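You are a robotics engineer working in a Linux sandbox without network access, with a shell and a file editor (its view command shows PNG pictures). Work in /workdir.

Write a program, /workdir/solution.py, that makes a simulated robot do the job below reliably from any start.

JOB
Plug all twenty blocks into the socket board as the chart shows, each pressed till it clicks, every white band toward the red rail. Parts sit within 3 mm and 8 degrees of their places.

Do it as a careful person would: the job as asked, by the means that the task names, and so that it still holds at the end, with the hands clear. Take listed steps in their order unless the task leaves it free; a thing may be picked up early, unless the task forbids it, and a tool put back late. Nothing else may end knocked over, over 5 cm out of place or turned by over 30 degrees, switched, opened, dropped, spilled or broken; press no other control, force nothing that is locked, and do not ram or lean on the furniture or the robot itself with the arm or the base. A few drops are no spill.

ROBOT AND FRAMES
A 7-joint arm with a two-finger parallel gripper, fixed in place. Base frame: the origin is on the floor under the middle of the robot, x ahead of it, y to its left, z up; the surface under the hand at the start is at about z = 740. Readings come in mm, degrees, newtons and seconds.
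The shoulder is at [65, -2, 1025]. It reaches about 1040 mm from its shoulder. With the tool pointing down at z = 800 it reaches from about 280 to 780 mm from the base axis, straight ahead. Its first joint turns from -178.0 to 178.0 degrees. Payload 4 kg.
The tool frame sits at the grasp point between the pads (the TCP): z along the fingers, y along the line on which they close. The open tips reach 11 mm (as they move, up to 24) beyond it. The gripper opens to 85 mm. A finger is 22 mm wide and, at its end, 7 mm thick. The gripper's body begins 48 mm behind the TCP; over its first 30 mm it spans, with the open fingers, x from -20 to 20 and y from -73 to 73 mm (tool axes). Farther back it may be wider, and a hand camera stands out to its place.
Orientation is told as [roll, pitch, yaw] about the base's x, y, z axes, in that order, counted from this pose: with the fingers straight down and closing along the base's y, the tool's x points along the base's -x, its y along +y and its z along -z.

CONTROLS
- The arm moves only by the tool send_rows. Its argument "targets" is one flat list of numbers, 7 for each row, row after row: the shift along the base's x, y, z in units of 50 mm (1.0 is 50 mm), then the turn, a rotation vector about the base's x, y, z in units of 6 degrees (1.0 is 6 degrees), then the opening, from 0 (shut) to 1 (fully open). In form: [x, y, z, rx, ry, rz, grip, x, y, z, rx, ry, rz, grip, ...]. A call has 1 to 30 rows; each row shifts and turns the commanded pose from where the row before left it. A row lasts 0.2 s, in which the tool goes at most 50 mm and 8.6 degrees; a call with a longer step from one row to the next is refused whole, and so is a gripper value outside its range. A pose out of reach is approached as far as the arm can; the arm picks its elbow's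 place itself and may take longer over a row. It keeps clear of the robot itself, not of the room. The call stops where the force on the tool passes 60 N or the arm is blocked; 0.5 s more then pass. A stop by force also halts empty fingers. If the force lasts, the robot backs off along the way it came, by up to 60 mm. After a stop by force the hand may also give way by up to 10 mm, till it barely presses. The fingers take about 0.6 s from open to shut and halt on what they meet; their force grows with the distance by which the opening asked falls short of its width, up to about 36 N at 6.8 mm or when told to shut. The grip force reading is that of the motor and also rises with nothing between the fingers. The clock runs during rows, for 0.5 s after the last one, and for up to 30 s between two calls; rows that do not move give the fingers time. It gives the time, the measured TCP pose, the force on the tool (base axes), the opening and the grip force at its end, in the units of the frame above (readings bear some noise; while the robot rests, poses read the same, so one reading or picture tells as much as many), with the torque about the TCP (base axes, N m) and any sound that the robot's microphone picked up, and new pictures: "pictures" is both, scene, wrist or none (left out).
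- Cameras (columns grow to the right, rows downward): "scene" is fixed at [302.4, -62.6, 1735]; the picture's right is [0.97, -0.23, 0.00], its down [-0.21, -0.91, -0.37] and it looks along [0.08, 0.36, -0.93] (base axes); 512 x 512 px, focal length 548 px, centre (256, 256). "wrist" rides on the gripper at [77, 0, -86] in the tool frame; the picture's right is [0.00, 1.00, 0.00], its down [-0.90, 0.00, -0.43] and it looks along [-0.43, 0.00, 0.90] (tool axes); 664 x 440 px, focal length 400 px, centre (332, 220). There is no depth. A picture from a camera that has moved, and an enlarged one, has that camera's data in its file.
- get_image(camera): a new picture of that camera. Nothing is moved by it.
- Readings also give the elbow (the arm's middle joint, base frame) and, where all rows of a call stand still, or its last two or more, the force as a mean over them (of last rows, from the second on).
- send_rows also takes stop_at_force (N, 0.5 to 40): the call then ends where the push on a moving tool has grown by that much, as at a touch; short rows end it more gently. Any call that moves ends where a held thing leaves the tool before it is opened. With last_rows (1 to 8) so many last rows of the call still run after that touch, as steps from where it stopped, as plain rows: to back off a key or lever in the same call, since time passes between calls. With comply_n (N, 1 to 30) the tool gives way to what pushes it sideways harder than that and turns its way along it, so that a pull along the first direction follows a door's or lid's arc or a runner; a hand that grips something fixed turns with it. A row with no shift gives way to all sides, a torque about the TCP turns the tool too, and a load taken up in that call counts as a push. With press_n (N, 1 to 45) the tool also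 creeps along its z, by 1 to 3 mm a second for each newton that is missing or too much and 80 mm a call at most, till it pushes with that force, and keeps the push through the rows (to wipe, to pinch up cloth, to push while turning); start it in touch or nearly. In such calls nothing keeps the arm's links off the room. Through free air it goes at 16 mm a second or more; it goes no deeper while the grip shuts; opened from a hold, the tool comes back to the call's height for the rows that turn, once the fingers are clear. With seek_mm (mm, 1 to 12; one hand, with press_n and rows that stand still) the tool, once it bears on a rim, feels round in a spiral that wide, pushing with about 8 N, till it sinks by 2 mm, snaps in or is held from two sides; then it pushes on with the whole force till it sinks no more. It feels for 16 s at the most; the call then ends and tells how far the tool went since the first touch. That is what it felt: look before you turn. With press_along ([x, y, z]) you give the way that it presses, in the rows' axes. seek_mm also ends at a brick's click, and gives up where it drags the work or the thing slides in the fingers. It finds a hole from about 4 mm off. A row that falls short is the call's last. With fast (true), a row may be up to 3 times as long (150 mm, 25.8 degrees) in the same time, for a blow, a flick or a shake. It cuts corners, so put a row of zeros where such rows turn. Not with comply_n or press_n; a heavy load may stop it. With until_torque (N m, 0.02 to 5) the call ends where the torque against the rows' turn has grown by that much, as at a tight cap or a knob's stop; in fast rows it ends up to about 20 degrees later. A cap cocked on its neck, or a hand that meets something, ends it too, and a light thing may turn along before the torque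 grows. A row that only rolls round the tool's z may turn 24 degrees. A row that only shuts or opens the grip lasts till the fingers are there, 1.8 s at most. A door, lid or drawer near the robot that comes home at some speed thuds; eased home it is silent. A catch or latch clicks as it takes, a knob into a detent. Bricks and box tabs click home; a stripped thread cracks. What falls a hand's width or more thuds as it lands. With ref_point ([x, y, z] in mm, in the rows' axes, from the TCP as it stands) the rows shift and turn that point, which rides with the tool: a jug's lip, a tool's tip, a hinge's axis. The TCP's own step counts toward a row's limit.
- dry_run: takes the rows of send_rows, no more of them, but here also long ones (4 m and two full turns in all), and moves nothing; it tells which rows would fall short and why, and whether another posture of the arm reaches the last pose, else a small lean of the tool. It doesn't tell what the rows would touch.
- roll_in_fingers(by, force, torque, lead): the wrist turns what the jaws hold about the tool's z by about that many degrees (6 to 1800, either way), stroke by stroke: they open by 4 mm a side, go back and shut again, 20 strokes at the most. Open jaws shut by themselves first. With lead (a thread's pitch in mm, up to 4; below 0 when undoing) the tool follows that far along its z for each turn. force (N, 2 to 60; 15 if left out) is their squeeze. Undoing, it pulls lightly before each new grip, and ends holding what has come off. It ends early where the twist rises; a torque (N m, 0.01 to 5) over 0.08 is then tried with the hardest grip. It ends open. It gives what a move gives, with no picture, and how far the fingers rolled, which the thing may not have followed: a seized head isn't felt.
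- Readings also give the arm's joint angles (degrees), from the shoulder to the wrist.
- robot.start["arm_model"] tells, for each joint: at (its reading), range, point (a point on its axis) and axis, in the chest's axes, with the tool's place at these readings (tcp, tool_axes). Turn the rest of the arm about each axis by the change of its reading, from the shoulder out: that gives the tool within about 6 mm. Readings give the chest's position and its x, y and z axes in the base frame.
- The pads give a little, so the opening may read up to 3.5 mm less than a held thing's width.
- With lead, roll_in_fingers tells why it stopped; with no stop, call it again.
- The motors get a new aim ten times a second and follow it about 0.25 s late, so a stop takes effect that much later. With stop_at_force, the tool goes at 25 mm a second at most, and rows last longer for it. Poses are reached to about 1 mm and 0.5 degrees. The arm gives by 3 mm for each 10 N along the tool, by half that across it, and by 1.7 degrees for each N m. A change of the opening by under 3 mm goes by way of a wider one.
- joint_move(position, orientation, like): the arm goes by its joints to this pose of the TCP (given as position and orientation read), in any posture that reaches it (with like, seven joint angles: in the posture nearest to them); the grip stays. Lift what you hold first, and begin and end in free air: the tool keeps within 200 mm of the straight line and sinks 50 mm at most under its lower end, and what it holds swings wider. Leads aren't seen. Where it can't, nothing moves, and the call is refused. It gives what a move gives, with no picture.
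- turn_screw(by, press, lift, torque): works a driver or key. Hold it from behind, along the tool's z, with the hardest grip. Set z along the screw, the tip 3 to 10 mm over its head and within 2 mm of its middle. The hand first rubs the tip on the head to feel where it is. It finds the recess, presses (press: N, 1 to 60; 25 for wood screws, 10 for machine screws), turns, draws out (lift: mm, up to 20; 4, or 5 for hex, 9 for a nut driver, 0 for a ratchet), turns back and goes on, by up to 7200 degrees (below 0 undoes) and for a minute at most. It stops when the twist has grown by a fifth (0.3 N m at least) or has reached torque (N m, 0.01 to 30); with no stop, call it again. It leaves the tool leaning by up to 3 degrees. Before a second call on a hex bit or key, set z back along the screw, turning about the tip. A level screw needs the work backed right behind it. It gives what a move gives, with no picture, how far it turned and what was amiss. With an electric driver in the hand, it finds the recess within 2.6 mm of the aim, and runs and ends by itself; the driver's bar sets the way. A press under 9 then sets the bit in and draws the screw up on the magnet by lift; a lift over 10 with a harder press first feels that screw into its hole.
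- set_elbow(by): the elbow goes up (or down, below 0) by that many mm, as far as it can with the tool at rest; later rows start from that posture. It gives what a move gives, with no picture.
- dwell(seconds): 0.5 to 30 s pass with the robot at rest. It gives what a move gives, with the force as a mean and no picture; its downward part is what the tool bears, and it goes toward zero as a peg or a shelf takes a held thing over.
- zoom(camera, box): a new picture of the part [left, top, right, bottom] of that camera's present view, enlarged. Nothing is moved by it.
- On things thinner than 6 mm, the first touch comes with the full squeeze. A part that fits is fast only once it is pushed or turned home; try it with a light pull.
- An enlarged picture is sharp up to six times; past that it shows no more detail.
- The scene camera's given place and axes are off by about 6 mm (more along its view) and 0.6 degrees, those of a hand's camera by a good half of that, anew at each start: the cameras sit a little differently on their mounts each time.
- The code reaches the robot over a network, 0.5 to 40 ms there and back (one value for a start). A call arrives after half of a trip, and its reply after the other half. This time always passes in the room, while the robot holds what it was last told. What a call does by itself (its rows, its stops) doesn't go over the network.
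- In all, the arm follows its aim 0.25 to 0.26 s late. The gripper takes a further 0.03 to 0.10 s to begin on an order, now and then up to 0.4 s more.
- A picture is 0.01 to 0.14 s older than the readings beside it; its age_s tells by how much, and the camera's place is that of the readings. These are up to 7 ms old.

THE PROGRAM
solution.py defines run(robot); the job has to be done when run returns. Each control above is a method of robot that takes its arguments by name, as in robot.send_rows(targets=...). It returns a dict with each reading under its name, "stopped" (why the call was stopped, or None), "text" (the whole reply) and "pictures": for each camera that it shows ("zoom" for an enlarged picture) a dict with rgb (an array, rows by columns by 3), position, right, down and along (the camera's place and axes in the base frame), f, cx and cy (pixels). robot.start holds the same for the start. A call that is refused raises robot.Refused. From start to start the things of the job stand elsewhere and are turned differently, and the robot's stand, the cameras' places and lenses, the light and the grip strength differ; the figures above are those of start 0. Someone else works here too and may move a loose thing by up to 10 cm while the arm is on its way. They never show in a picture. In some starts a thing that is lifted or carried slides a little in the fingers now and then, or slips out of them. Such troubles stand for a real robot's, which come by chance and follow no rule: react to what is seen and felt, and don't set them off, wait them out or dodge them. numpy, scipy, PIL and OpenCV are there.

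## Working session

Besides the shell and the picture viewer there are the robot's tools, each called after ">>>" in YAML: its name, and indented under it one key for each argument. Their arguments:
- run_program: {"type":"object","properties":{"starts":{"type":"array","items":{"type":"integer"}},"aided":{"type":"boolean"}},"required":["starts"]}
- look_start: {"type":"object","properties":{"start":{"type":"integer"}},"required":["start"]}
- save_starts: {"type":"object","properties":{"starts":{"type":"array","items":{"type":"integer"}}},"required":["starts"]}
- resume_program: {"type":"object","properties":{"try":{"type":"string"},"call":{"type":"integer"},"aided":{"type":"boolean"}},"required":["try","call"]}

Start 0 reads:
t: 0.0
position: [238.9, 419.1, 1064.0]
orientation: [0.1, 0.0, 0.0]
wrist_force: [0.1, -1.3, 0.5]
wrist_torque: [0.02, 0.0, 0.0]
grip_width: 85.3
gripper_force: 0.2
joint angles: [67.0, 20.1, 0.5, 78.5, -0.2, 81.4, 113.5]
elbow: [118.2, 129.4, 1420.7]
chest position: [-0.1, -0.1, 1024.8]
chest axes: [[1.0, 0.0, 0.0], [0.0, 1.0, 0.0], [0.0, 0.0, 1.0]]
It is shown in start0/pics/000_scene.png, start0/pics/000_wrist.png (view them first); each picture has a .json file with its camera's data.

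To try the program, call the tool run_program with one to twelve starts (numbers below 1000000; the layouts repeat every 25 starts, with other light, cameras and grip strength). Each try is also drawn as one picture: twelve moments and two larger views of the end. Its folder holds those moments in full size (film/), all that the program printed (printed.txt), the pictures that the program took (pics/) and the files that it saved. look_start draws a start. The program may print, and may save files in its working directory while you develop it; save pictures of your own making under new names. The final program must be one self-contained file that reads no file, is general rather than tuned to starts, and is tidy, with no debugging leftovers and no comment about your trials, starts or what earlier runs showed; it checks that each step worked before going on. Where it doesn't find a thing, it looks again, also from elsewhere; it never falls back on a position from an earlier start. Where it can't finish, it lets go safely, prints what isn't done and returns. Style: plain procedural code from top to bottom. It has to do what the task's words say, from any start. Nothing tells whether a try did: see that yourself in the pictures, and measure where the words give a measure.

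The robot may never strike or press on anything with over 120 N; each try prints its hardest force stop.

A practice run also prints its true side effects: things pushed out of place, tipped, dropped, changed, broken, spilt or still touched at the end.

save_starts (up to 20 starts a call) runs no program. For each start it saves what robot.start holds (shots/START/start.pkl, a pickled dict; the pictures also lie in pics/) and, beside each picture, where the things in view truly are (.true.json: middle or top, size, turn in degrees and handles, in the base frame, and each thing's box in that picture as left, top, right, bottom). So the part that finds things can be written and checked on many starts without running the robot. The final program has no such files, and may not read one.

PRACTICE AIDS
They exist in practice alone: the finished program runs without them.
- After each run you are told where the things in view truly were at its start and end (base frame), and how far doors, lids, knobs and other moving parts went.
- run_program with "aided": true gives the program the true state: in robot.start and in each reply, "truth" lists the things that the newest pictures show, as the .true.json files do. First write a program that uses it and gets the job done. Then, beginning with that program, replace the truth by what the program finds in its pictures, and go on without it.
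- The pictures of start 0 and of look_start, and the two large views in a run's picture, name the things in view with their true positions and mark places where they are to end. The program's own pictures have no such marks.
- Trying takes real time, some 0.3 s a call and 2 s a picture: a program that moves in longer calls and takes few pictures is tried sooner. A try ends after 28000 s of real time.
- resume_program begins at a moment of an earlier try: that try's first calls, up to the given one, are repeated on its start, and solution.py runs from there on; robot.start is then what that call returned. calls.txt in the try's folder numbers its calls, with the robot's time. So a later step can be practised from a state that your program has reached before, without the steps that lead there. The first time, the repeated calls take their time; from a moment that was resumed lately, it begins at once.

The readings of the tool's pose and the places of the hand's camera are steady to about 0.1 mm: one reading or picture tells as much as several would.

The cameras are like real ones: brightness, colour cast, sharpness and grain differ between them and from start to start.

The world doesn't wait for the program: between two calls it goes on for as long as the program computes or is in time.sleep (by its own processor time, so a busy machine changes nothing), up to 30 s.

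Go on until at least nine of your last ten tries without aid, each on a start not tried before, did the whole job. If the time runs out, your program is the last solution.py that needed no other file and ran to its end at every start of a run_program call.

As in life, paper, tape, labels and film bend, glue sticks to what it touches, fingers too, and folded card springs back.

```bash
cd /workdir; ls -laR . | head -50; cat start0/pics/*.json; nproc; free -g
```

```text
.:
total 16
drwxr-xr-x  4 agent agent 4096 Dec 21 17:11 .
drwxr-xr-x 22 root  root  4096 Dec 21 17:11 ..
drwxr-xr-x  2 agent agent 4096 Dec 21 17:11 pics
drwxr-xr-x  3 agent agent 4096 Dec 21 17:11 start0

./pics:
total 8
drwxr-xr-x 2 agent agent 4096 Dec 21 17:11 .
drwxr-xr-x 4 agent agent 4096 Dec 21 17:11 ..

./start0:
total 12
drwxr-xr-x 3 agent agent 4096 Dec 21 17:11 .
drwxr-xr-x 4 agent agent 4096 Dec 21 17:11 ..
drwxr-xr-x 2 agent agent 4096 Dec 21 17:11 pics

./start0/pics:
total 868
drwxr-xr-x 2 agent agent   4096 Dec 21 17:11 .
drwxr-xr-x 3 agent agent   4096 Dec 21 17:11 ..
-rw-r--r-- 1 agent agent    193 Jan  1  1970 000_scene.json
-rw-r--r-- 1 agent agent 436777 Jan  1  1970 000_scene.png
-rw-r--r-- 1 agent agent    194 Jan  1  1970 000_wrist.json
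-rw-r--r-- 1 agent agent 432518 Jan  1  1970 000_wrist.png
{"position": [302.4, -62.6, 1735.0], "right": [0.9734, -0.229, 0.0], "down": [-0.2131, -0.9056, -0.3667], "along": [0.084, 0.357, -0.9303], "f": 547.5, "cx": 256.0, "cy": 256.0, "age_s": 0.053}{"position": [162.0, 418.3, 1150.2], "right": [-0.0001, 1.0, 0.0015], "down": [0.9029, -0.0005, 0.4299], "along": [0.4299, 0.0014, -0.9029], "f": 399.9, "cx": 332.0, "cy": 220.0, "age_s": 0.044}2
               total        used        free      shared  buff/cache   available
Mem:               3           0           3           0           0           3
Swap:              0           0           0
```

View /workdir/start0/pics/000_scene.png

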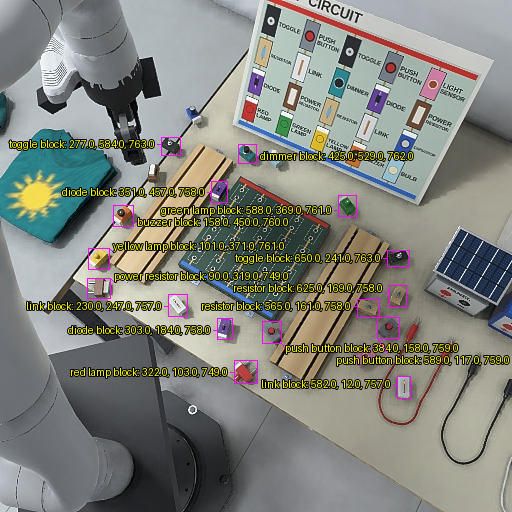

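View /workdir/start0/pics/000_wrist.png

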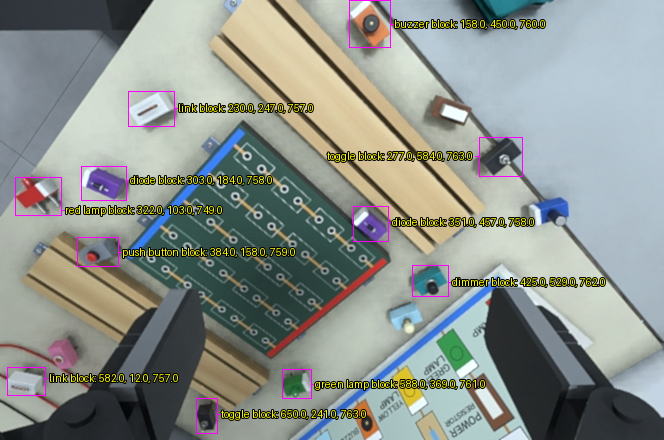

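>>> save_starts:
  starts: [0,1,2,3,4,5,6,7,8,9,10,11,12,13,14,15,16,17,18,19]

```text
shots/0: start.pkl, pics/000_scene.true.json, pics/000_wrist.true.json
shots/1: start.pkl, pics/000_scene.true.json, pics/000_wrist.true.json
shots/2: start.pkl, pics/000_scene.true.json, pics/000_wrist.true.json
shots/3: start.pkl, pics/000_scene.true.json, pics/000_wrist.true.json
shots/4: start.pkl, pics/000_scene.true.json, pics/000_wrist.true.json
shots/5: start.pkl, pics/000_scene.true.json, pics/000_wrist.true.json
shots/6: start.pkl, pics/000_scene.true.json, pics/000_wrist.true.json
shots/7: start.pkl, pics/000_scene.true.json, pics/000_wrist.true.json
shots/8: start.pkl, pics/000_scene.true.json, pics/000_wrist.true.json
shots/9: start.pkl, pics/000_scene.true.json, pics/000_wrist.true.json
shots/10: start.pkl, pics/000_scene.true.json, pics/000_wrist.true.json
shots/11: start.pkl, pics/000_scene.true.json, pics/000_wrist.true.json
shots/12: start.pkl, pics/000_scene.true.json, pics/000_wrist.true.json
shots/13: start.pkl, pics/000_scene.true.json, pics/000_wrist.true.json
shots/14: start.pkl, pics/000_scene.true.json, pics/000_wrist.true.json
shots/15: start.pkl, pics/000_scene.true.json, pics/000_wrist.true.json
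shots/16: start.pkl, pics/000_scene.true.json, pics/000_wrist.true.json
shots/17: start.pkl, pics/000_scene.true.json, pics/000_wrist.true.json
shots/18: start.pkl, pics/000_scene.true.json, pics/000_wrist.true.json
shots/19: start.pkl, pics/000_scene.true.json, pics/000_wrist.true.json
```

>>> look_start:
  start: 1

```text
t: 0.0
position: [270.6, 398.5, 1066.0]
orientation: [0.0, 0.0, 0.0]
wrist_force: [0.5, 0.6, 0.5]
wrist_torque: [0.02, 0.01, 0.01]
grip_width: 85.0
gripper_force: 0.0
joint angles: [62.6, 19.4, 1.0, 79.1, -0.3, 81.5, 118.3]
elbow: [129.6, 120.1, 1422.7]
chest position: [0.1, 0.1, 1024.8]
chest axes: [[1.0, 0.0, 0.0], [0.0, 1.0, 0.0], [0.0, 0.0, 1.0]]
pictures: runs/002_start1/pics/000_scene.png, runs/002_start1/pics/000_wrist.png
```

```bash
cd /workdir; ls -R shots/0 runs; cat shots/0/pics/000_scene.true.json; echo; cat shots/0/pics/000_wrist.true.json; python3 -c "
import pickle
s=pickle.load(open('shots/0/start.pkl','rb'))
for k,v in s.items():
    if k=='pictures':
        for c,p in v.items(): print(c,{a:(b.shape if hasattr(b,'shape') else b) for a,b in p.items()})
    else: print(k,v)
"; python3 -c "
import sys,numpy,scipy,cv2,PIL;print(sys.version,numpy.__version__,scipy.__version__,cv2.__version__,PIL.__version__)"; pip list 2>/dev/null; which gcc g++ cc
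```

```text
runs:
002_start1

runs/002_start1:
pics

runs/002_start1/pics:
000_scene.json
000_scene.png
000_wrist.json
000_wrist.png

shots/0:
pics
start.pkl

shots/0/pics:
000_scene.json
000_scene.png
000_scene.true.json
000_wrist.json
000_wrist.png
000_wrist.true.json
{"time_s": 0.0, "things": [{"name": "toggle block", "centre": [650.0, 241.0, 763.0], "size": [18.0, 34.0, 46.0], "yaw": -86.0, "tilt": 0, "foot_top_z": [740.0, 786.0], "box": [387, 250, 409, 266]}, {"name": "resistor block", "centre": [625.0, 169.0, 758.0], "size": [18.0, 34.0, 35.0], "yaw": -42.0, "tilt": 0, "foot_top_z": [740.0, 775.0], "box": [389, 285, 406, 307]}, {"name": "diode block", "centre": [351.0, 457.0, 758.0], "size": [18.0, 34.0, 36.0], "yaw": 138.0, "tilt": 0, "foot_top_z": [740.0, 776.0], "box": [211, 181, 227, 202]}, {"name": "red lamp block", "centre": [322.0, 103.0, 749.0], "size": [18.0, 34.0, 42.0], "yaw": 24.0, "tilt": 90, "foot_top_z": [740.0, 758.0], "box": [234, 360, 257, 383]}, {"name": "push button block", "centre": [384.0, 158.0, 759.0], "size": [18.0, 34.0, 38.0], "yaw": -158.0, "tilt": 0, "foot_top_z": [740.0, 778.0], "box": [262, 321, 281, 343]}, {"name": "link block", "centre": [582.0, 12.0, 757.0], "size": [18.0, 34.0, 35.0], "yaw": -19.0, "tilt": 0, "foot_top_z": [740.0, 775.0], "box": [397, 376, 410, 398]}, {"name": "power resistor block", "centre": [90.0, 319.0, 749.0], "size": [18.0, 34.0, 40.0], "yaw": 131.0, "tilt": 90, "foot_top_z": [740.0, 758.0], "box": [87, 278, 110, 298]}, {"name": "green lamp block", "centre": [588.0, 369.0, 761.0], "size": [18.0, 34.0, 42.0], "yaw": 19.0, "tilt": 0, "foot_top_z": [740.0, 782.0], "box": [338, 195, 356, 216]}, {"name": "toggle block", "centre": [277.0, 584.0, 763.0], "size": [18.0, 34.0, 46.0], "yaw": 44.0, "tilt": 0, "foot_top_z":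 [740.0, 786.0], "box": [161, 137, 180, 155]}, {"name": "dimmer block", "centre": [425.0, 529.0, 762.0], "size": [18.0, 34.0, 44.0], "yaw": 34.0, "tilt": 0, "foot_top_z": [740.0, 784.0], "box": [238, 144, 256, 163]}, {"name": "resistor block", "centre": [565.0, 161.0, 758.0], "size": [18.0, 34.0, 35.0], "yaw": 52.0, "tilt": 0, "foot_top_z": [740.0, 775.0], "box": [357, 299, 379, 317]}, {"name": "yellow lamp block", "centre": [101.0, 371.0, 761.0], "size": [18.0, 34.0, 42.0], "yaw": 127.0, "tilt": 0, "foot_top_z": [740.0, 782.0], "box": [88, 248, 109, 269]}, {"name": "push button block", "centre": [589.0, 117.0, 759.0], "size": [18.0, 34.0, 38.0], "yaw": -62.0, "tilt": 0, "foot_top_z": [740.0, 778.0], "box": [377, 317, 399, 338]}, {"name": "diode block", "centre": [303.0, 184.0, 758.0], "size": [18.0, 34.0, 36.0], "yaw": 151.0, "tilt": 0, "foot_top_z": [740.0, 776.0], "box": [217, 318, 232, 339]}, {"name": "link block", "centre": [230.0, 247.0, 757.0], "size": [18.0, 34.0, 35.0], "yaw": -155.0, "tilt": 0, "foot_top_z": [740.0, 775.0], "box": [168, 294, 187, 316]}, {"name": "buzzer block", "centre": [158.0, 450.0, 760.0], "size": [18.0, 34.0, 40.0], "yaw": 129.0, "tilt": 0, "foot_top_z": [740.0, 780.0], "box": [113, 205, 133, 226]}]}
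{"time_s": 0.0, "things": [{"name": "toggle block", "centre": [650.0, 241.0, 763.0], "size": [18.0, 34.0, 46.0], "yaw": -86.0, "tilt": 0, "foot_top_z": [740.0, 786.0], "box": [196, 398, 217, 433]}, {"name": "resistor block", "centre": [625.0, 169.0, 758.0], "size": [18.0, 34.0, 35.0], "yaw": -42.0, "tilt": 0, "foot_top_z": [740.0, 775.0]}, {"name": "diode block", "centre": [351.0, 457.0, 758.0], "size": [18.0, 34.0, 36.0], "yaw": 138.0, "tilt": 0, "foot_top_z": [740.0, 776.0], "box": [353, 206, 388, 241]}, {"name": "red lamp block", "centre": [322.0, 103.0, 749.0], "size": [18.0, 34.0, 42.0], "yaw": 24.0, "tilt": 90, "foot_top_z": [740.0, 758.0], "box": [15, 177, 61, 215]}, {"name": "push button block", "centre": [384.0, 158.0, 759.0], "size": [18.0, 34.0, 38.0], "yaw": -158.0, "tilt": 0, "foot_top_z": [740.0, 778.0], "box": [77, 237, 118, 266]}, {"name": "link block", "centre": [582.0, 12.0, 757.0], "size": [18.0, 34.0, 35.0], "yaw": -19.0, "tilt": 0, "foot_top_z": [740.0, 775.0], "box": [7, 367, 45, 395]}, {"name": "power resistor block", "centre": [90.0, 319.0, 749.0], "size": [18.0, 34.0, 40.0], "yaw": 131.0, "tilt": 90, "foot_top_z": [740.0, 758.0]}, {"name": "green lamp block", "centre": [588.0, 369.0, 761.0], "size": [18.0, 34.0, 42.0], "yaw": 19.0, "tilt": 0, "foot_top_z": [740.0, 782.0], "box": [282, 369, 311, 398]}, {"name": "toggle block", "centre": [277.0, 584.0, 763.0], "size": [18.0, 34.0, 46.0], "yaw": 44.0, "tilt": 0, "foot_top_z": [740.0, 786.0], "box": [479, 137, 522, 176]}, {"name": "dimmer block", "centre": [425.0, 529.0, 762.0], "size": [18.0, 34.0, 44.0], "yaw": 34.0, "tilt": 0, "foot_top_z": [740.0, 784.0], "box": [412, 265, 448, 296]}, {"name": "resistor block", "centre": [565.0, 161.0, 758.0], "size": [18.0, 34.0, 35.0], "yaw": 52.0, "tilt": 0, "foot_top_z":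 [740.0, 775.0]}, {"name": "yellow lamp block", "centre": [101.0, 371.0, 761.0], "size": [18.0, 34.0, 42.0], "yaw": 127.0, "tilt": 0, "foot_top_z": [740.0, 782.0]}, {"name": "push button block", "centre": [589.0, 117.0, 759.0], "size": [18.0, 34.0, 38.0], "yaw": -62.0, "tilt": 0, "foot_top_z": [740.0, 778.0]}, {"name": "diode block", "centre": [303.0, 184.0, 758.0], "size": [18.0, 34.0, 36.0], "yaw": 151.0, "tilt": 0, "foot_top_z": [740.0, 776.0], "box": [81, 166, 126, 200]}, {"name": "link block", "centre": [230.0, 247.0, 757.0], "size": [18.0, 34.0, 35.0], "yaw": -155.0, "tilt": 0, "foot_top_z": [740.0, 775.0], "box": [128, 91, 174, 126]}, {"name": "buzzer block", "centre": [158.0, 450.0, 760.0], "size": [18.0, 34.0, 40.0], "yaw": 129.0, "tilt": 0, "foot_top_z": [740.0, 780.0], "box": [349, 0, 390, 47]}]}stopped None
text t: 0.0
position: [238.9, 419.1, 1064.0]
orientation: [0.1, 0.0, 0.0]
wrist_force: [0.1, -1.3, 0.5]
wrist_torque: [0.02, 0.0, 0.0]
grip_width: 85.3
gripper_force: 0.2
joint angles: [67.0, 20.1, 0.5, 78.5, -0.2, 81.4, 113.5]
elbow: [118.2, 129.4, 1420.7]
chest position: [-0.1, -0.1, 1024.8]
chest axes: [[1.0, 0.0, 0.0], [0.0, 1.0, 0.0], [0.0, 0.0, 1.0]]
t 0.0
position [238.9, 419.1, 1064.0]
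orientation [0.1, 0.0, 0.0]
wrist_force [0.1, -1.3, 0.5]
wrist_torque [0.02, 0.0, 0.0]
grip_width 85.3
gripper_force 0.2
joint angles [67.0, 20.1, 0.5, 78.5, -0.2, 81.4, 113.5]
elbow [118.2, 129.4, 1420.7]
chest position [-0.1, -0.1, 1024.8]
chest axes [[1.0, 0.0, 0.0], [0.0, 1.0, 0.0], [0.0, 0.0, 1.0]]
scene {'position': (3,), 'right': (3,), 'down': (3,), 'along': (3,), 'f': 547.5, 'cx': 256.0, 'cy': 256.0, 'age_s': 0.053, 'rgb': (512, 512, 3)}
wrist {'position': (3,), 'right': (3,), 'down': (3,), 'along': (3,), 'f': 399.9, 'cx': 332.0, 'cy': 220.0, 'age_s': 0.044, 'rgb': (440, 664, 3)}
arm_model {'at': [67.03, 20.06, 0.51, 78.46, -0.19, 81.41, 113.47], 'range': [[-175.0, 175.0], [-126.0, 126.0], [-175.0, 175.0], [2.0, 145.0], [-175.0, 175.0], [-117.0, 117.0], [-175.0, 175.0]], 'point': [[60.0, 0.0, -128.4], [64.9, -2.1, 0.0], [99.0, 61.8, 197.6], [121.3, 130.8, 395.2], [197.5, 322.4, 364.3], [239.1, 418.6, 348.6], [239.0, 418.9, 181.2]], 'axis': [[0.0, 0.0, 1.0], [-0.9207, 0.3902, 0.0], [-0.1338, -0.3157, -0.9394], [-0.9175, 0.3978, -0.003], [-0.3939, -0.9072, 0.1481], [-0.9173, 0.3983, 0.0002], [-0.0003, -0.0013, 1.0]], 'slides': [False, False, False, False, False, False, False], 'tcp': [239.0, 419.0, 39.1], 'tool_axes': [[-1.0, -0.0001, -0.0003], [-0.0001, 1.0, 0.0013], [0.0003, 0.0013, -1.0]]}
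3.13.15 (main, Aug  5 2026, 12:25:43) [GCC 15.3.0] 2.3.5 1.16.1 4.12.0 12.3.0which: no gcc in (/usr/local/sbin:/usr/local/bin:/usr/sbin:/usr/bin:/sbin:/bin)
which: no g++ in (/usr/local/sbin:/usr/local/bin:/usr/sbin:/usr/bin:/sbin:/bin)
which: no cc in (/usr/local/sbin:/usr/local/bin:/usr/sbin:/usr/bin:/sbin:/bin)
```

View /workdir/runs/002_start1/pics/000_scene.png

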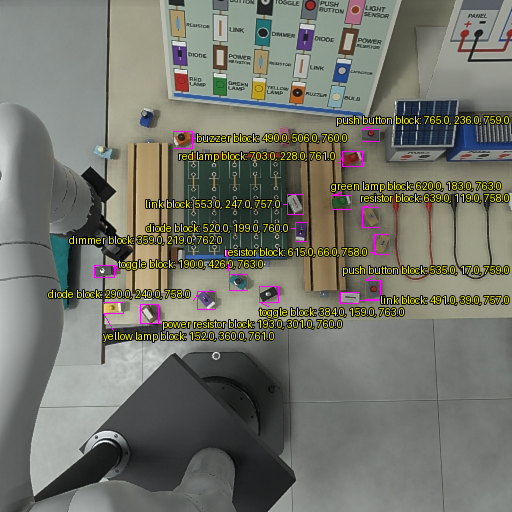

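View /workdir/runs/002_start1/pics/000_wrist.png

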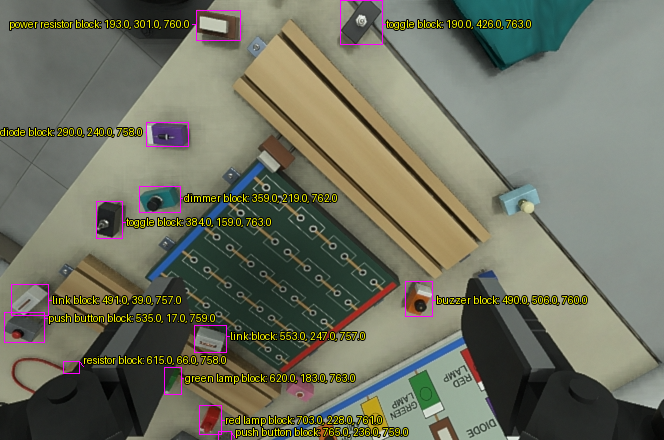

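```bash
cd /workdir; mkdir -p v; cat > mont.py <<'E'
import sys, cv2, numpy as np
def mont(files, cols, out, scale=1.0):
    ims=[cv2.imread(f) for f in files]
    ims=[cv2.resize(i,None,fx=scale,fy=scale,interpolation=cv2.INTER_CUBIC if scale>1 else cv2.INTER_AREA) for i in ims]
    h=max(i.shape[0] for i in ims); w=max(i.shape[1] for i in ims)
    rows=(len(ims)+cols-1)//cols
    M=np.zeros((rows*h,cols*w,3),np.uint8)
    for k,i in enumerate(ims):
        M[(k//cols)*h:(k//cols)*h+i.shape[0],(k%cols)*w:(k%cols)*w+i.shape[1]]=i
    cv2.imwrite(out,M)
if __name__=='__main__':
    mont(sys.argv[4:],int(sys.argv[2]),sys.argv[1],float(sys.argv[3]))
E
python3 mont.py v/a.png 1 2.4 shots/0/pics/000_wrist.png; python3 mont.py v/b.png 3 1 shots/{2,3,4,5,6,7,8,9,10}/pics/000_scene.png; python3 mont.py v/c.png 1 2.6 shots/0/pics/000_scene.png
```

```text
(no output)
```

View /workdir/v/a.png

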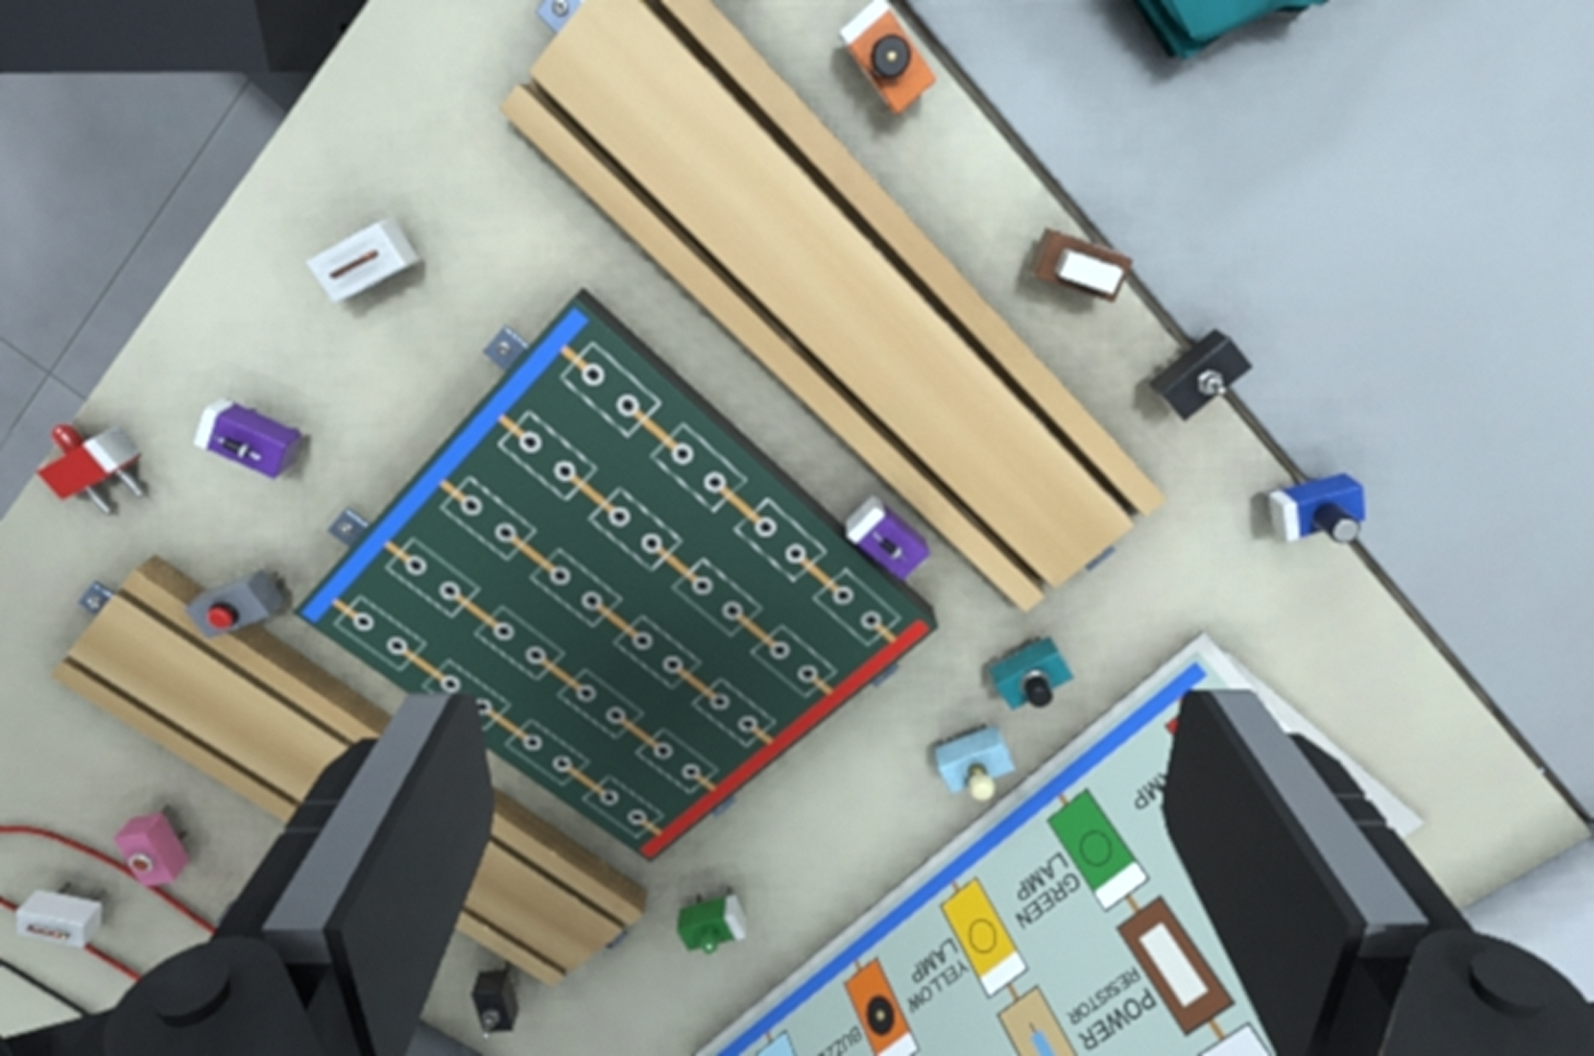

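View /workdir/v/b.png

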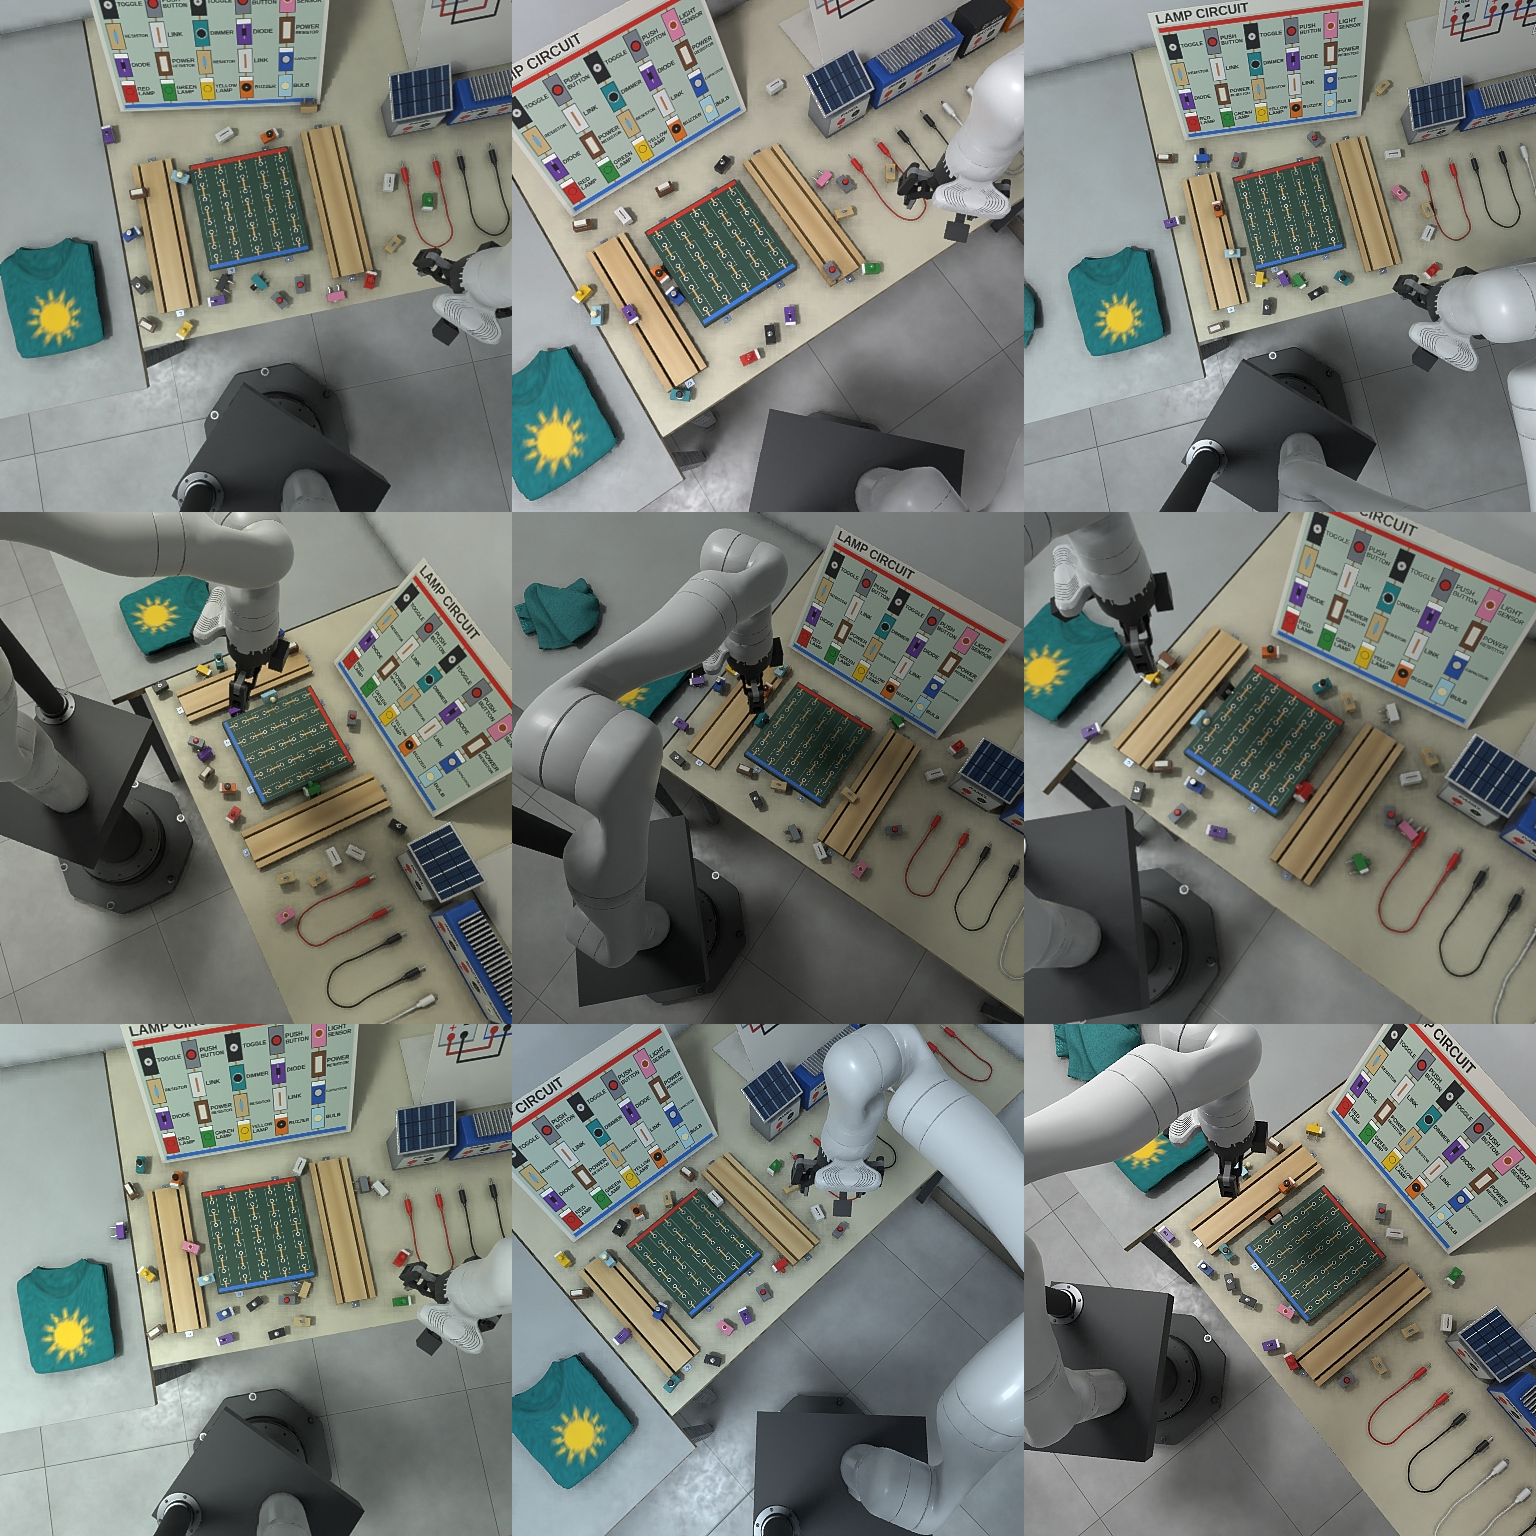

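View /workdir/v/c.png

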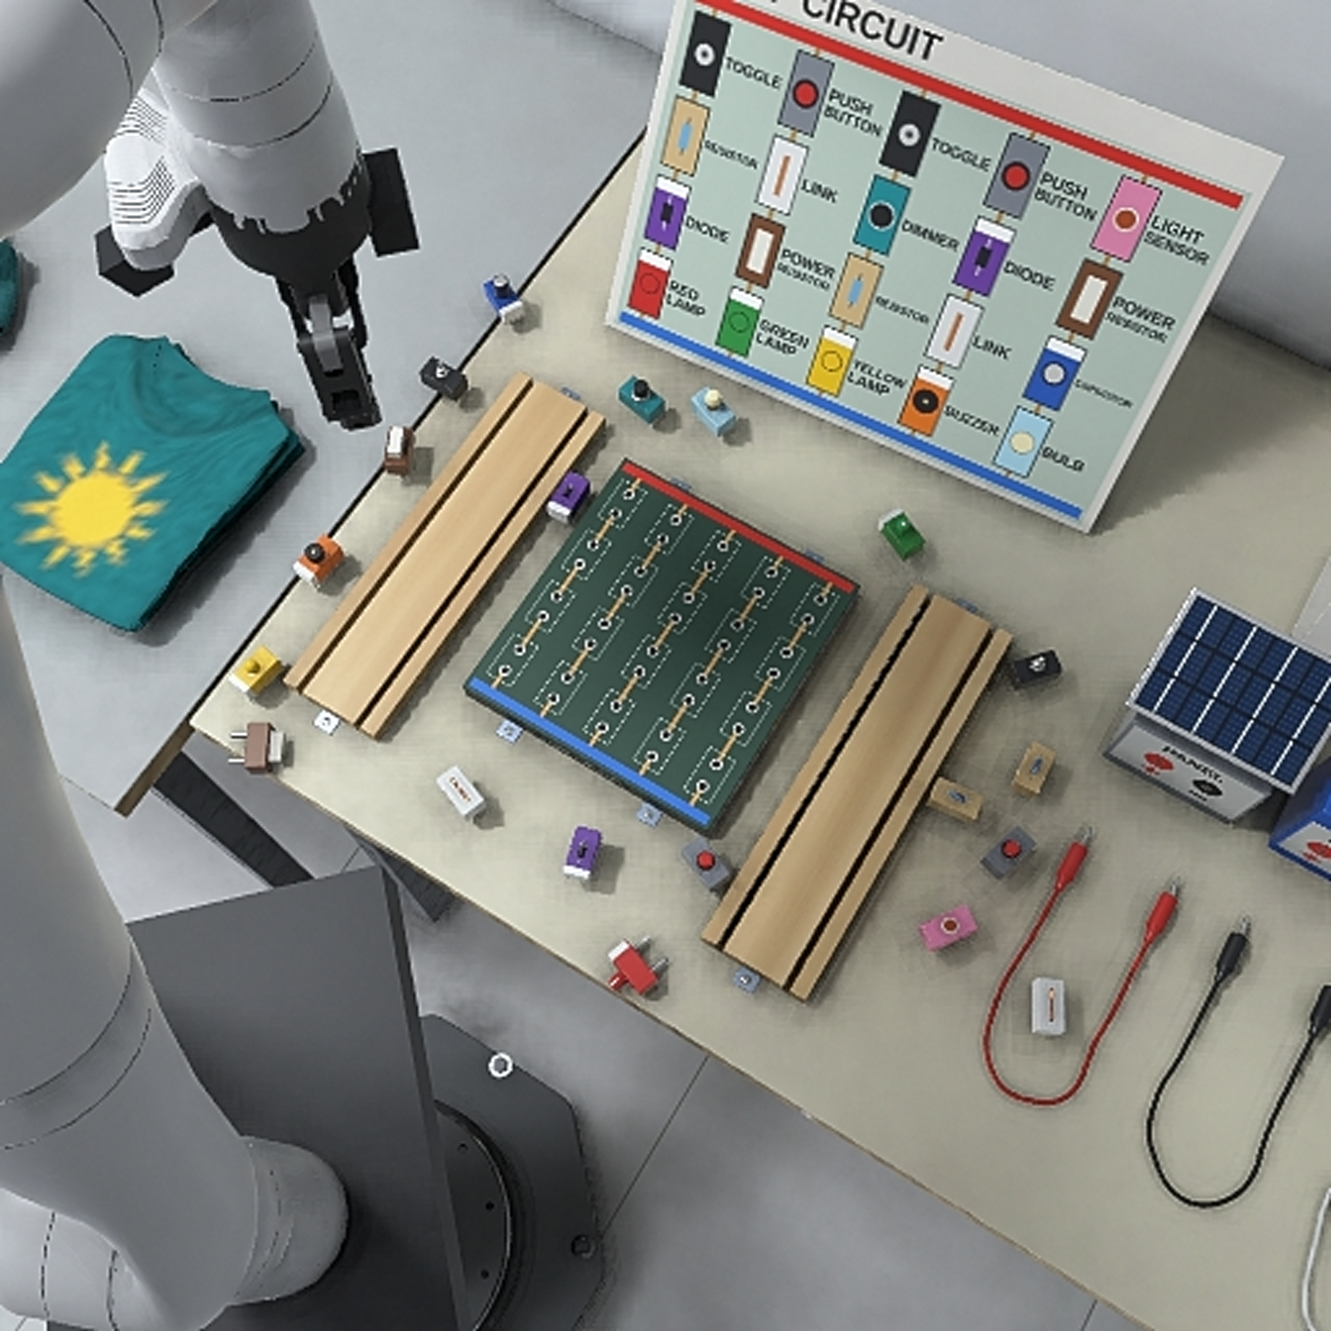

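>>> save_starts:
  starts: [20,21,22,23,24,25,26,27,28,29,30,31,32,33,34,35,36,37,38,39]

```text
shots/20: start.pkl, pics/000_scene.true.json, pics/000_wrist.true.json
shots/21: start.pkl, pics/000_scene.true.json, pics/000_wrist.true.json
shots/22: start.pkl, pics/000_scene.true.json, pics/000_wrist.true.json
shots/23: start.pkl, pics/000_scene.true.json, pics/000_wrist.true.json
shots/24: start.pkl, pics/000_scene.true.json, pics/000_wrist.true.json
shots/25: start.pkl, pics/000_scene.true.json, pics/000_wrist.true.json
shots/26: start.pkl, pics/000_scene.true.json, pics/000_wrist.true.json
shots/27: start.pkl, pics/000_scene.true.json, pics/000_wrist.true.json
shots/28: start.pkl, pics/000_scene.true.json, pics/000_wrist.true.json
shots/29: start.pkl, pics/000_scene.true.json, pics/000_wrist.true.json
shots/30: start.pkl, pics/000_scene.true.json, pics/000_wrist.true.json
shots/31: start.pkl, pics/000_scene.true.json, pics/000_wrist.true.json
shots/32: start.pkl, pics/000_scene.true.json, pics/000_wrist.true.json
shots/33: start.pkl, pics/000_scene.true.json, pics/000_wrist.true.json
shots/34: start.pkl, pics/000_scene.true.json, pics/000_wrist.true.json
shots/35: start.pkl, pics/000_scene.true.json, pics/000_wrist.true.json
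shots/36: start.pkl, pics/000_scene.true.json, pics/000_wrist.true.json
shots/37: start.pkl, pics/000_scene.true.json, pics/000_wrist.true.json
shots/38: start.pkl, pics/000_scene.true.json, pics/000_wrist.true.json
shots/39: start.pkl, pics/000_scene.true.json, pics/000_wrist.true.json
```

```bash
cd /workdir; cat > st.py <<'E'
import json,pickle,numpy as np
sizes={}
for s in range(40):
    T={}
    for c in ['scene','wrist']:
        for t in json.load(open(f'shots/{s}/pics/000_{c}.true.json'))['things']:
            T[(t['name'],tuple(t.get('centre',t.get('top',[]))))]=t
    st=pickle.load(open(f'shots/{s}/start.pkl','rb'))
    P=np.array([t['centre'] for t in T.values() if 'centre' in t])
    r=np.hypot(P[:,0],P[:,1])
    print(s,len(T),st['position'],st['orientation'],'r',r.min().round(),r.max().round(),[(t['name'][:-6],t['tilt'],t['foot_top_z'][0]) for t in T.values() if t['tilt']!=0 or t['foot_top_z'][0]!=740])
    for t in T.values(): sizes.setdefault(t['name'],set()).add(tuple(t['size']))
print(sizes)
E
python3 st.py
```

```text
0 16 [238.9, 419.1, 1064.0] [0.1, 0.0, 0.0] r 331.0 694.0 [('red lamp', 90, 740.0), ('power resistor', 90, 740.0)]
1 16 [270.6, 398.5, 1066.0] [0.0, 0.0, 0.0] r 358.0 801.0 [('green lamp', 0, 742.0), ('diode', 4, 741.0)]
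2 16 [495.7, 44.8, 995.6] [0.0, 0.0, 0.0] r 418.0 848.0 [('toggle', 90, 740.0), ('dimmer', 90, 740.0), ('resistor', 153, 736.0)]
3 16 [487.0, 19.4, 998.3] [0.0, 0.0, 0.0] r 360.0 875.0 [('diode', 0, 742.0), ('yellow lamp', 1, 740.0), ('push button', 0, 742.0)]
4 16 [426.3, -9.7, 1066.6] [0.0, -0.1, -0.1] r 359.0 908.0 [('diode', 2, 739.0), ('green lamp', 90, 740.0), ('yellow lamp', 90, 740.0), ('diode', 90, 740.0), ('buzzer', 0, 742.0)]
5 16 [390.8, 242.0, 1010.8] [0.0, 0.0, 0.0] r 328.0 756.0 [('diode', 148, 736.0), ('green lamp', 53, 734.0), ('yellow lamp', 90, 740.0), ('diode', 63, 733.0)]
6 16 [345.7, 370.7, 999.3] [0.0, 0.0, 0.0] r 379.0 831.0 [('diode', 103, 739.0), ('green lamp', 90, 740.0), ('dimmer', 50, 734.0), ('resistor', 0, 742.0), ('push button', 90, 740.0), ('buzzer', 0, 742.0)]
7 16 [276.1, 367.4, 1023.8] [0.0, 0.0, 0.0] r 300.0 748.0 [('diode', 8, 736.0), ('red lamp', 53, 734.0), ('green lamp', 90, 740.0), ('toggle', 55, 734.0), ('yellow lamp', 90, 740.0), ('link', 90, 740.0)]
8 16 [531.6, 42.5, 991.4] [0.0, 0.0, 0.0] r 409.0 817.0 [('diode', 90, 740.0), ('link', 90, 740.0), ('resistor', 90, 740.0), ('push button', 90, 740.0), ('buzzer', 10, 738.0)]
9 16 [535.2, 93.9, 1004.6] [0.0, 0.0, 0.0] r 405.0 803.0 [('diode', 4, 739.0), ('red lamp', 90, 740.0)]
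10 16 [308.7, 414.2, 1001.7] [0.0, 0.0, 0.0] r 369.0 820.0 [('power resistor', 53, 734.0), ('yellow lamp', 90, 740.0), ('buzzer', 0, 742.0)]
11 16 [440.9, 130.8, 1063.2] [0.0, 0.0, 0.0] r 346.0 865.0 [('push button', 90, 740.0), ('green lamp', 90, 740.0), ('buzzer', 90, 740.0)]
12 16 [381.2, 181.1, 989.0] [0.0, 0.0, 0.0] r 363.0 877.0 [('resistor', 114, 738.0), ('red lamp', 90, 740.0), ('link', 155, 736.0), ('dimmer', 0, 742.0), ('resistor', 65, 734.0), ('link', 114, 738.0)]
13 16 [503.6, 203.5, 995.9] [0.0, 0.0, 0.0] r 447.0 956.0 [('diode', 90, 740.0), ('power resistor', 90, 740.0), ('yellow lamp', 8, 738.0), ('push button', 21, 737.0), ('diode', 90, 740.0)]
14 16 [474.6, 197.7, 1019.3] [0.0, 0.0, 0.0] r 349.0 824.0 [('diode', 0, 742.0), ('link', 155, 736.0), ('buzzer', 52, 732.0)]
15 16 [483.0, 249.0, 1044.8] [0.0, 0.0, 0.0] r 333.0 824.0 [('diode', 90, 740.0), ('resistor', 12, 738.0), ('yellow lamp', 0, 742.0), ('diode', 148, 736.0), ('buzzer', 11, 738.0)]
16 16 [243.7, 382.2, 1077.9] [0.0, 0.0, 0.0] r 420.0 840.0 [('toggle', 90, 740.0), ('diode', 6, 739.0), ('push button', 90, 740.0)]
17 16 [99.7, 449.0, 981.4] [0.0, 0.0, 0.0] r 376.0 772.0 [('toggle', 8, 739.0), ('resistor', 90, 740.0), ('buzzer', 0, 742.0)]
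18 16 [453.4, 75.8, 1087.9] [0.0, 0.0, 0.0] r 377.0 790.0 [('diode', 0, 742.0), ('power resistor', 29, 727.0), ('buzzer', 49, 734.0)]
19 16 [491.0, -80.4, 1038.7] [0.0, 0.0, 0.0] r 414.0 856.0 [('resistor', 66, 734.0), ('toggle', 0, 742.0), ('diode', 90, 740.0)]
20 16 [477.7, 170.6, 1062.5] [0.0, 0.0, 0.0] r 380.0 840.0 [('resistor', 67, 734.0), ('buzzer', 53, 732.0)]
21 16 [317.0, 333.2, 1074.7] [0.0, 0.0, 0.0] r 308.0 767.0 [('toggle', 27, 736.0), ('resistor', 114, 738.0), ('power resistor', 90, 740.0), ('green lamp', 11, 738.0), ('toggle', 90, 740.0), ('resistor', 153, 736.0), ('push button', 90, 740.0)]
22 16 [542.6, -30.2, 1002.2] [0.0, -0.1, 0.0] r 314.0 863.0 [('resistor', 153, 736.0), ('red lamp', 90, 740.0), ('green lamp', 5, 739.0)]
23 16 [449.0, 100.3, 1040.5] [0.0, 0.0, 0.0] r 466.0 836.0 [('resistor', 0, 742.0), ('red lamp', 0, 742.0), ('green lamp', 90, 740.0), ('dimmer', 5, 739.0), ('resistor', 0, 742.0)]
24 16 [343.3, 305.9, 1078.1] [0.0, 0.0, 0.0] r 340.0 727.0 [('toggle', 55, 734.0), ('link', 7, 739.0)]
25 16 [200.5, 413.7, 1046.9] [0.0, 0.0, 0.0] r 331.0 694.0 [('red lamp', 90, 740.0), ('power resistor', 90, 740.0)]
26 16 [535.4, 92.7, 994.7] [0.0, 0.0, 0.0] r 358.0 801.0 [('green lamp', 0, 742.0), ('diode', 4, 741.0)]
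27 16 [480.7, 265.7, 1004.0] [0.0, 0.0, 0.0] r 418.0 848.0 [('toggle', 90, 740.0), ('dimmer', 90, 740.0), ('resistor', 153, 736.0)]
28 16 [453.4, -75.3, 1052.3] [0.0, 0.0, 0.0] r 360.0 875.0 [('diode', 0, 742.0), ('yellow lamp', 1, 740.0), ('push button', 0, 742.0)]
29 16 [487.5, 240.5, 1060.7] [0.0, 0.0, 0.0] r 359.0 908.0 [('green lamp', 90, 740.0), ('yellow lamp', 90, 740.0), ('diode', 90, 740.0), ('buzzer', 0, 742.0)]
30 16 [204.8, 411.8, 981.7] [0.1, -0.1, 0.0] r 328.0 756.0 [('diode', 148, 736.0), ('green lamp', 53, 734.0), ('yellow lamp', 90, 740.0), ('diode', 63, 733.0)]
31 16 [514.1, 176.9, 1000.2] [0.0, 0.0, 0.0] r 379.0 831.0 [('diode', 103, 739.0), ('green lamp', 90, 740.0), ('dimmer', 50, 734.0), ('resistor', 0, 742.0), ('push button', 90, 740.0), ('buzzer', 0, 742.0)]
32 16 [534.1, -100.1, 1003.0] [0.0, 0.0, 0.0] r 300.0 748.0 [('diode', 8, 736.0), ('red lamp', 53, 734.0), ('green lamp', 90, 740.0), ('toggle', 55, 734.0), ('yellow lamp', 90, 740.0), ('link', 90, 740.0)]
33 16 [176.9, 424.5, 1053.9] [0.0, -0.1, 0.0] r 409.0 817.0 [('diode', 90, 740.0), ('link', 90, 740.0), ('resistor', 90, 740.0), ('push button', 90, 740.0), ('buzzer', 10, 738.0)]
34 16 [266.6, 374.6, 1038.1] [0.0, 0.0, 0.0] r 405.0 803.0 [('diode', 4, 739.0), ('red lamp', 90, 740.0)]
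35 16 [360.4, 351.8, 1053.4] [0.0, 0.0, 0.0] r 369.0 820.0 [('power resistor', 53, 734.0), ('yellow lamp', 90, 740.0), ('buzzer', 0, 742.0)]
36 16 [288.2, 430.6, 982.3] [0.1, 0.0, 0.0] r 346.0 865.0 [('push button', 90, 740.0), ('green lamp', 90, 740.0), ('buzzer', 90, 740.0)]
37 16 [418.2, 135.0, 1037.3] [0.1, -0.1, 0.0] r 363.0 877.0 [('resistor', 114, 738.0), ('red lamp', 90, 740.0), ('link', 155, 736.0), ('dimmer', 0, 742.0), ('resistor', 65, 734.0), ('link', 114, 738.0)]
38 16 [447.2, -107.1, 1058.2] [0.0, 0.0, 0.0] r 447.0 956.0 [('diode', 90, 740.0), ('power resistor', 90, 740.0), ('yellow lamp', 8, 738.0), ('push button', 21, 737.0), ('diode', 90, 740.0)]
39 16 [533.6, -104.1, 983.3] [0.0, 0.0, 0.0] r 349.0 824.0 [('diode', 0, 742.0), ('link', 155, 736.0), ('buzzer', 52, 732.0)]
{'toggle block': {(18.0, 34.0, 46.0)}, 'resistor block': {(18.0, 34.0, 35.0)}, 'diode block': {(18.0, 34.0, 36.0)}, 'red lamp block': {(18.0, 34.0, 42.0)}, 'push button block': {(18.0, 34.0, 38.0)}, 'link block': {(18.0, 34.0, 35.0)}, 'power resistor block': {(18.0, 34.0, 40.0)}, 'green lamp block': {(18.0, 34.0, 42.0)}, 'dimmer block': {(18.0, 34.0, 44.0)}, 'yellow lamp block': {(18.0, 34.0, 42.0)}, 'buzzer block': {(18.0, 34.0, 40.0)}, 'light sensor block': {(18.0, 34.0, 34.0)}}
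```

```bash
cd /workdir; cat > rect.py <<'E'
import pickle,numpy as np,cv2,json,sys
def proj(p,P):
    d=np.asarray(P,float)-np.asarray(p['position'])
    z=d@np.asarray(p['along'])
    return np.stack([p['cx']+p['f']*(d@np.asarray(p['right']))/z,p['cy']+p['f']*(d@np.asarray(p['down']))/z],-1)
def rect(p,x0,x1,y0,y1,z,res):
    xs=np.arange(x1,x0,-res); ys=np.arange(y1,y0,-res)
    X,Y=np.meshgrid(xs,ys,indexing='ij')
    uv=proj(p,np.stack([X,Y,X*0+z],-1)).astype(np.float32)
    return cv2.remap(p['rgb'],uv[...,0],uv[...,1],cv2.INTER_CUBIC)
if __name__=='__main__':
    ims=[]
    for s in map(int,sys.argv[1:]):
        st=pickle.load(open(f'shots/{s}/start.pkl','rb'))
        im=rect(st['pictures']['scene'],0,1000,-200,800,750,1.3)[...,::-1].copy()
        cv2.putText(im,str(s),(10,30),0,1,(0,0,255),2)
        ims.append(im)
    cv2.imwrite('v/a.png',np.vstack([np.hstack(ims[:2]),np.hstack(ims[2:])]))
E
python3 rect.py 13 12 21 7
```

```text
(no output)
```

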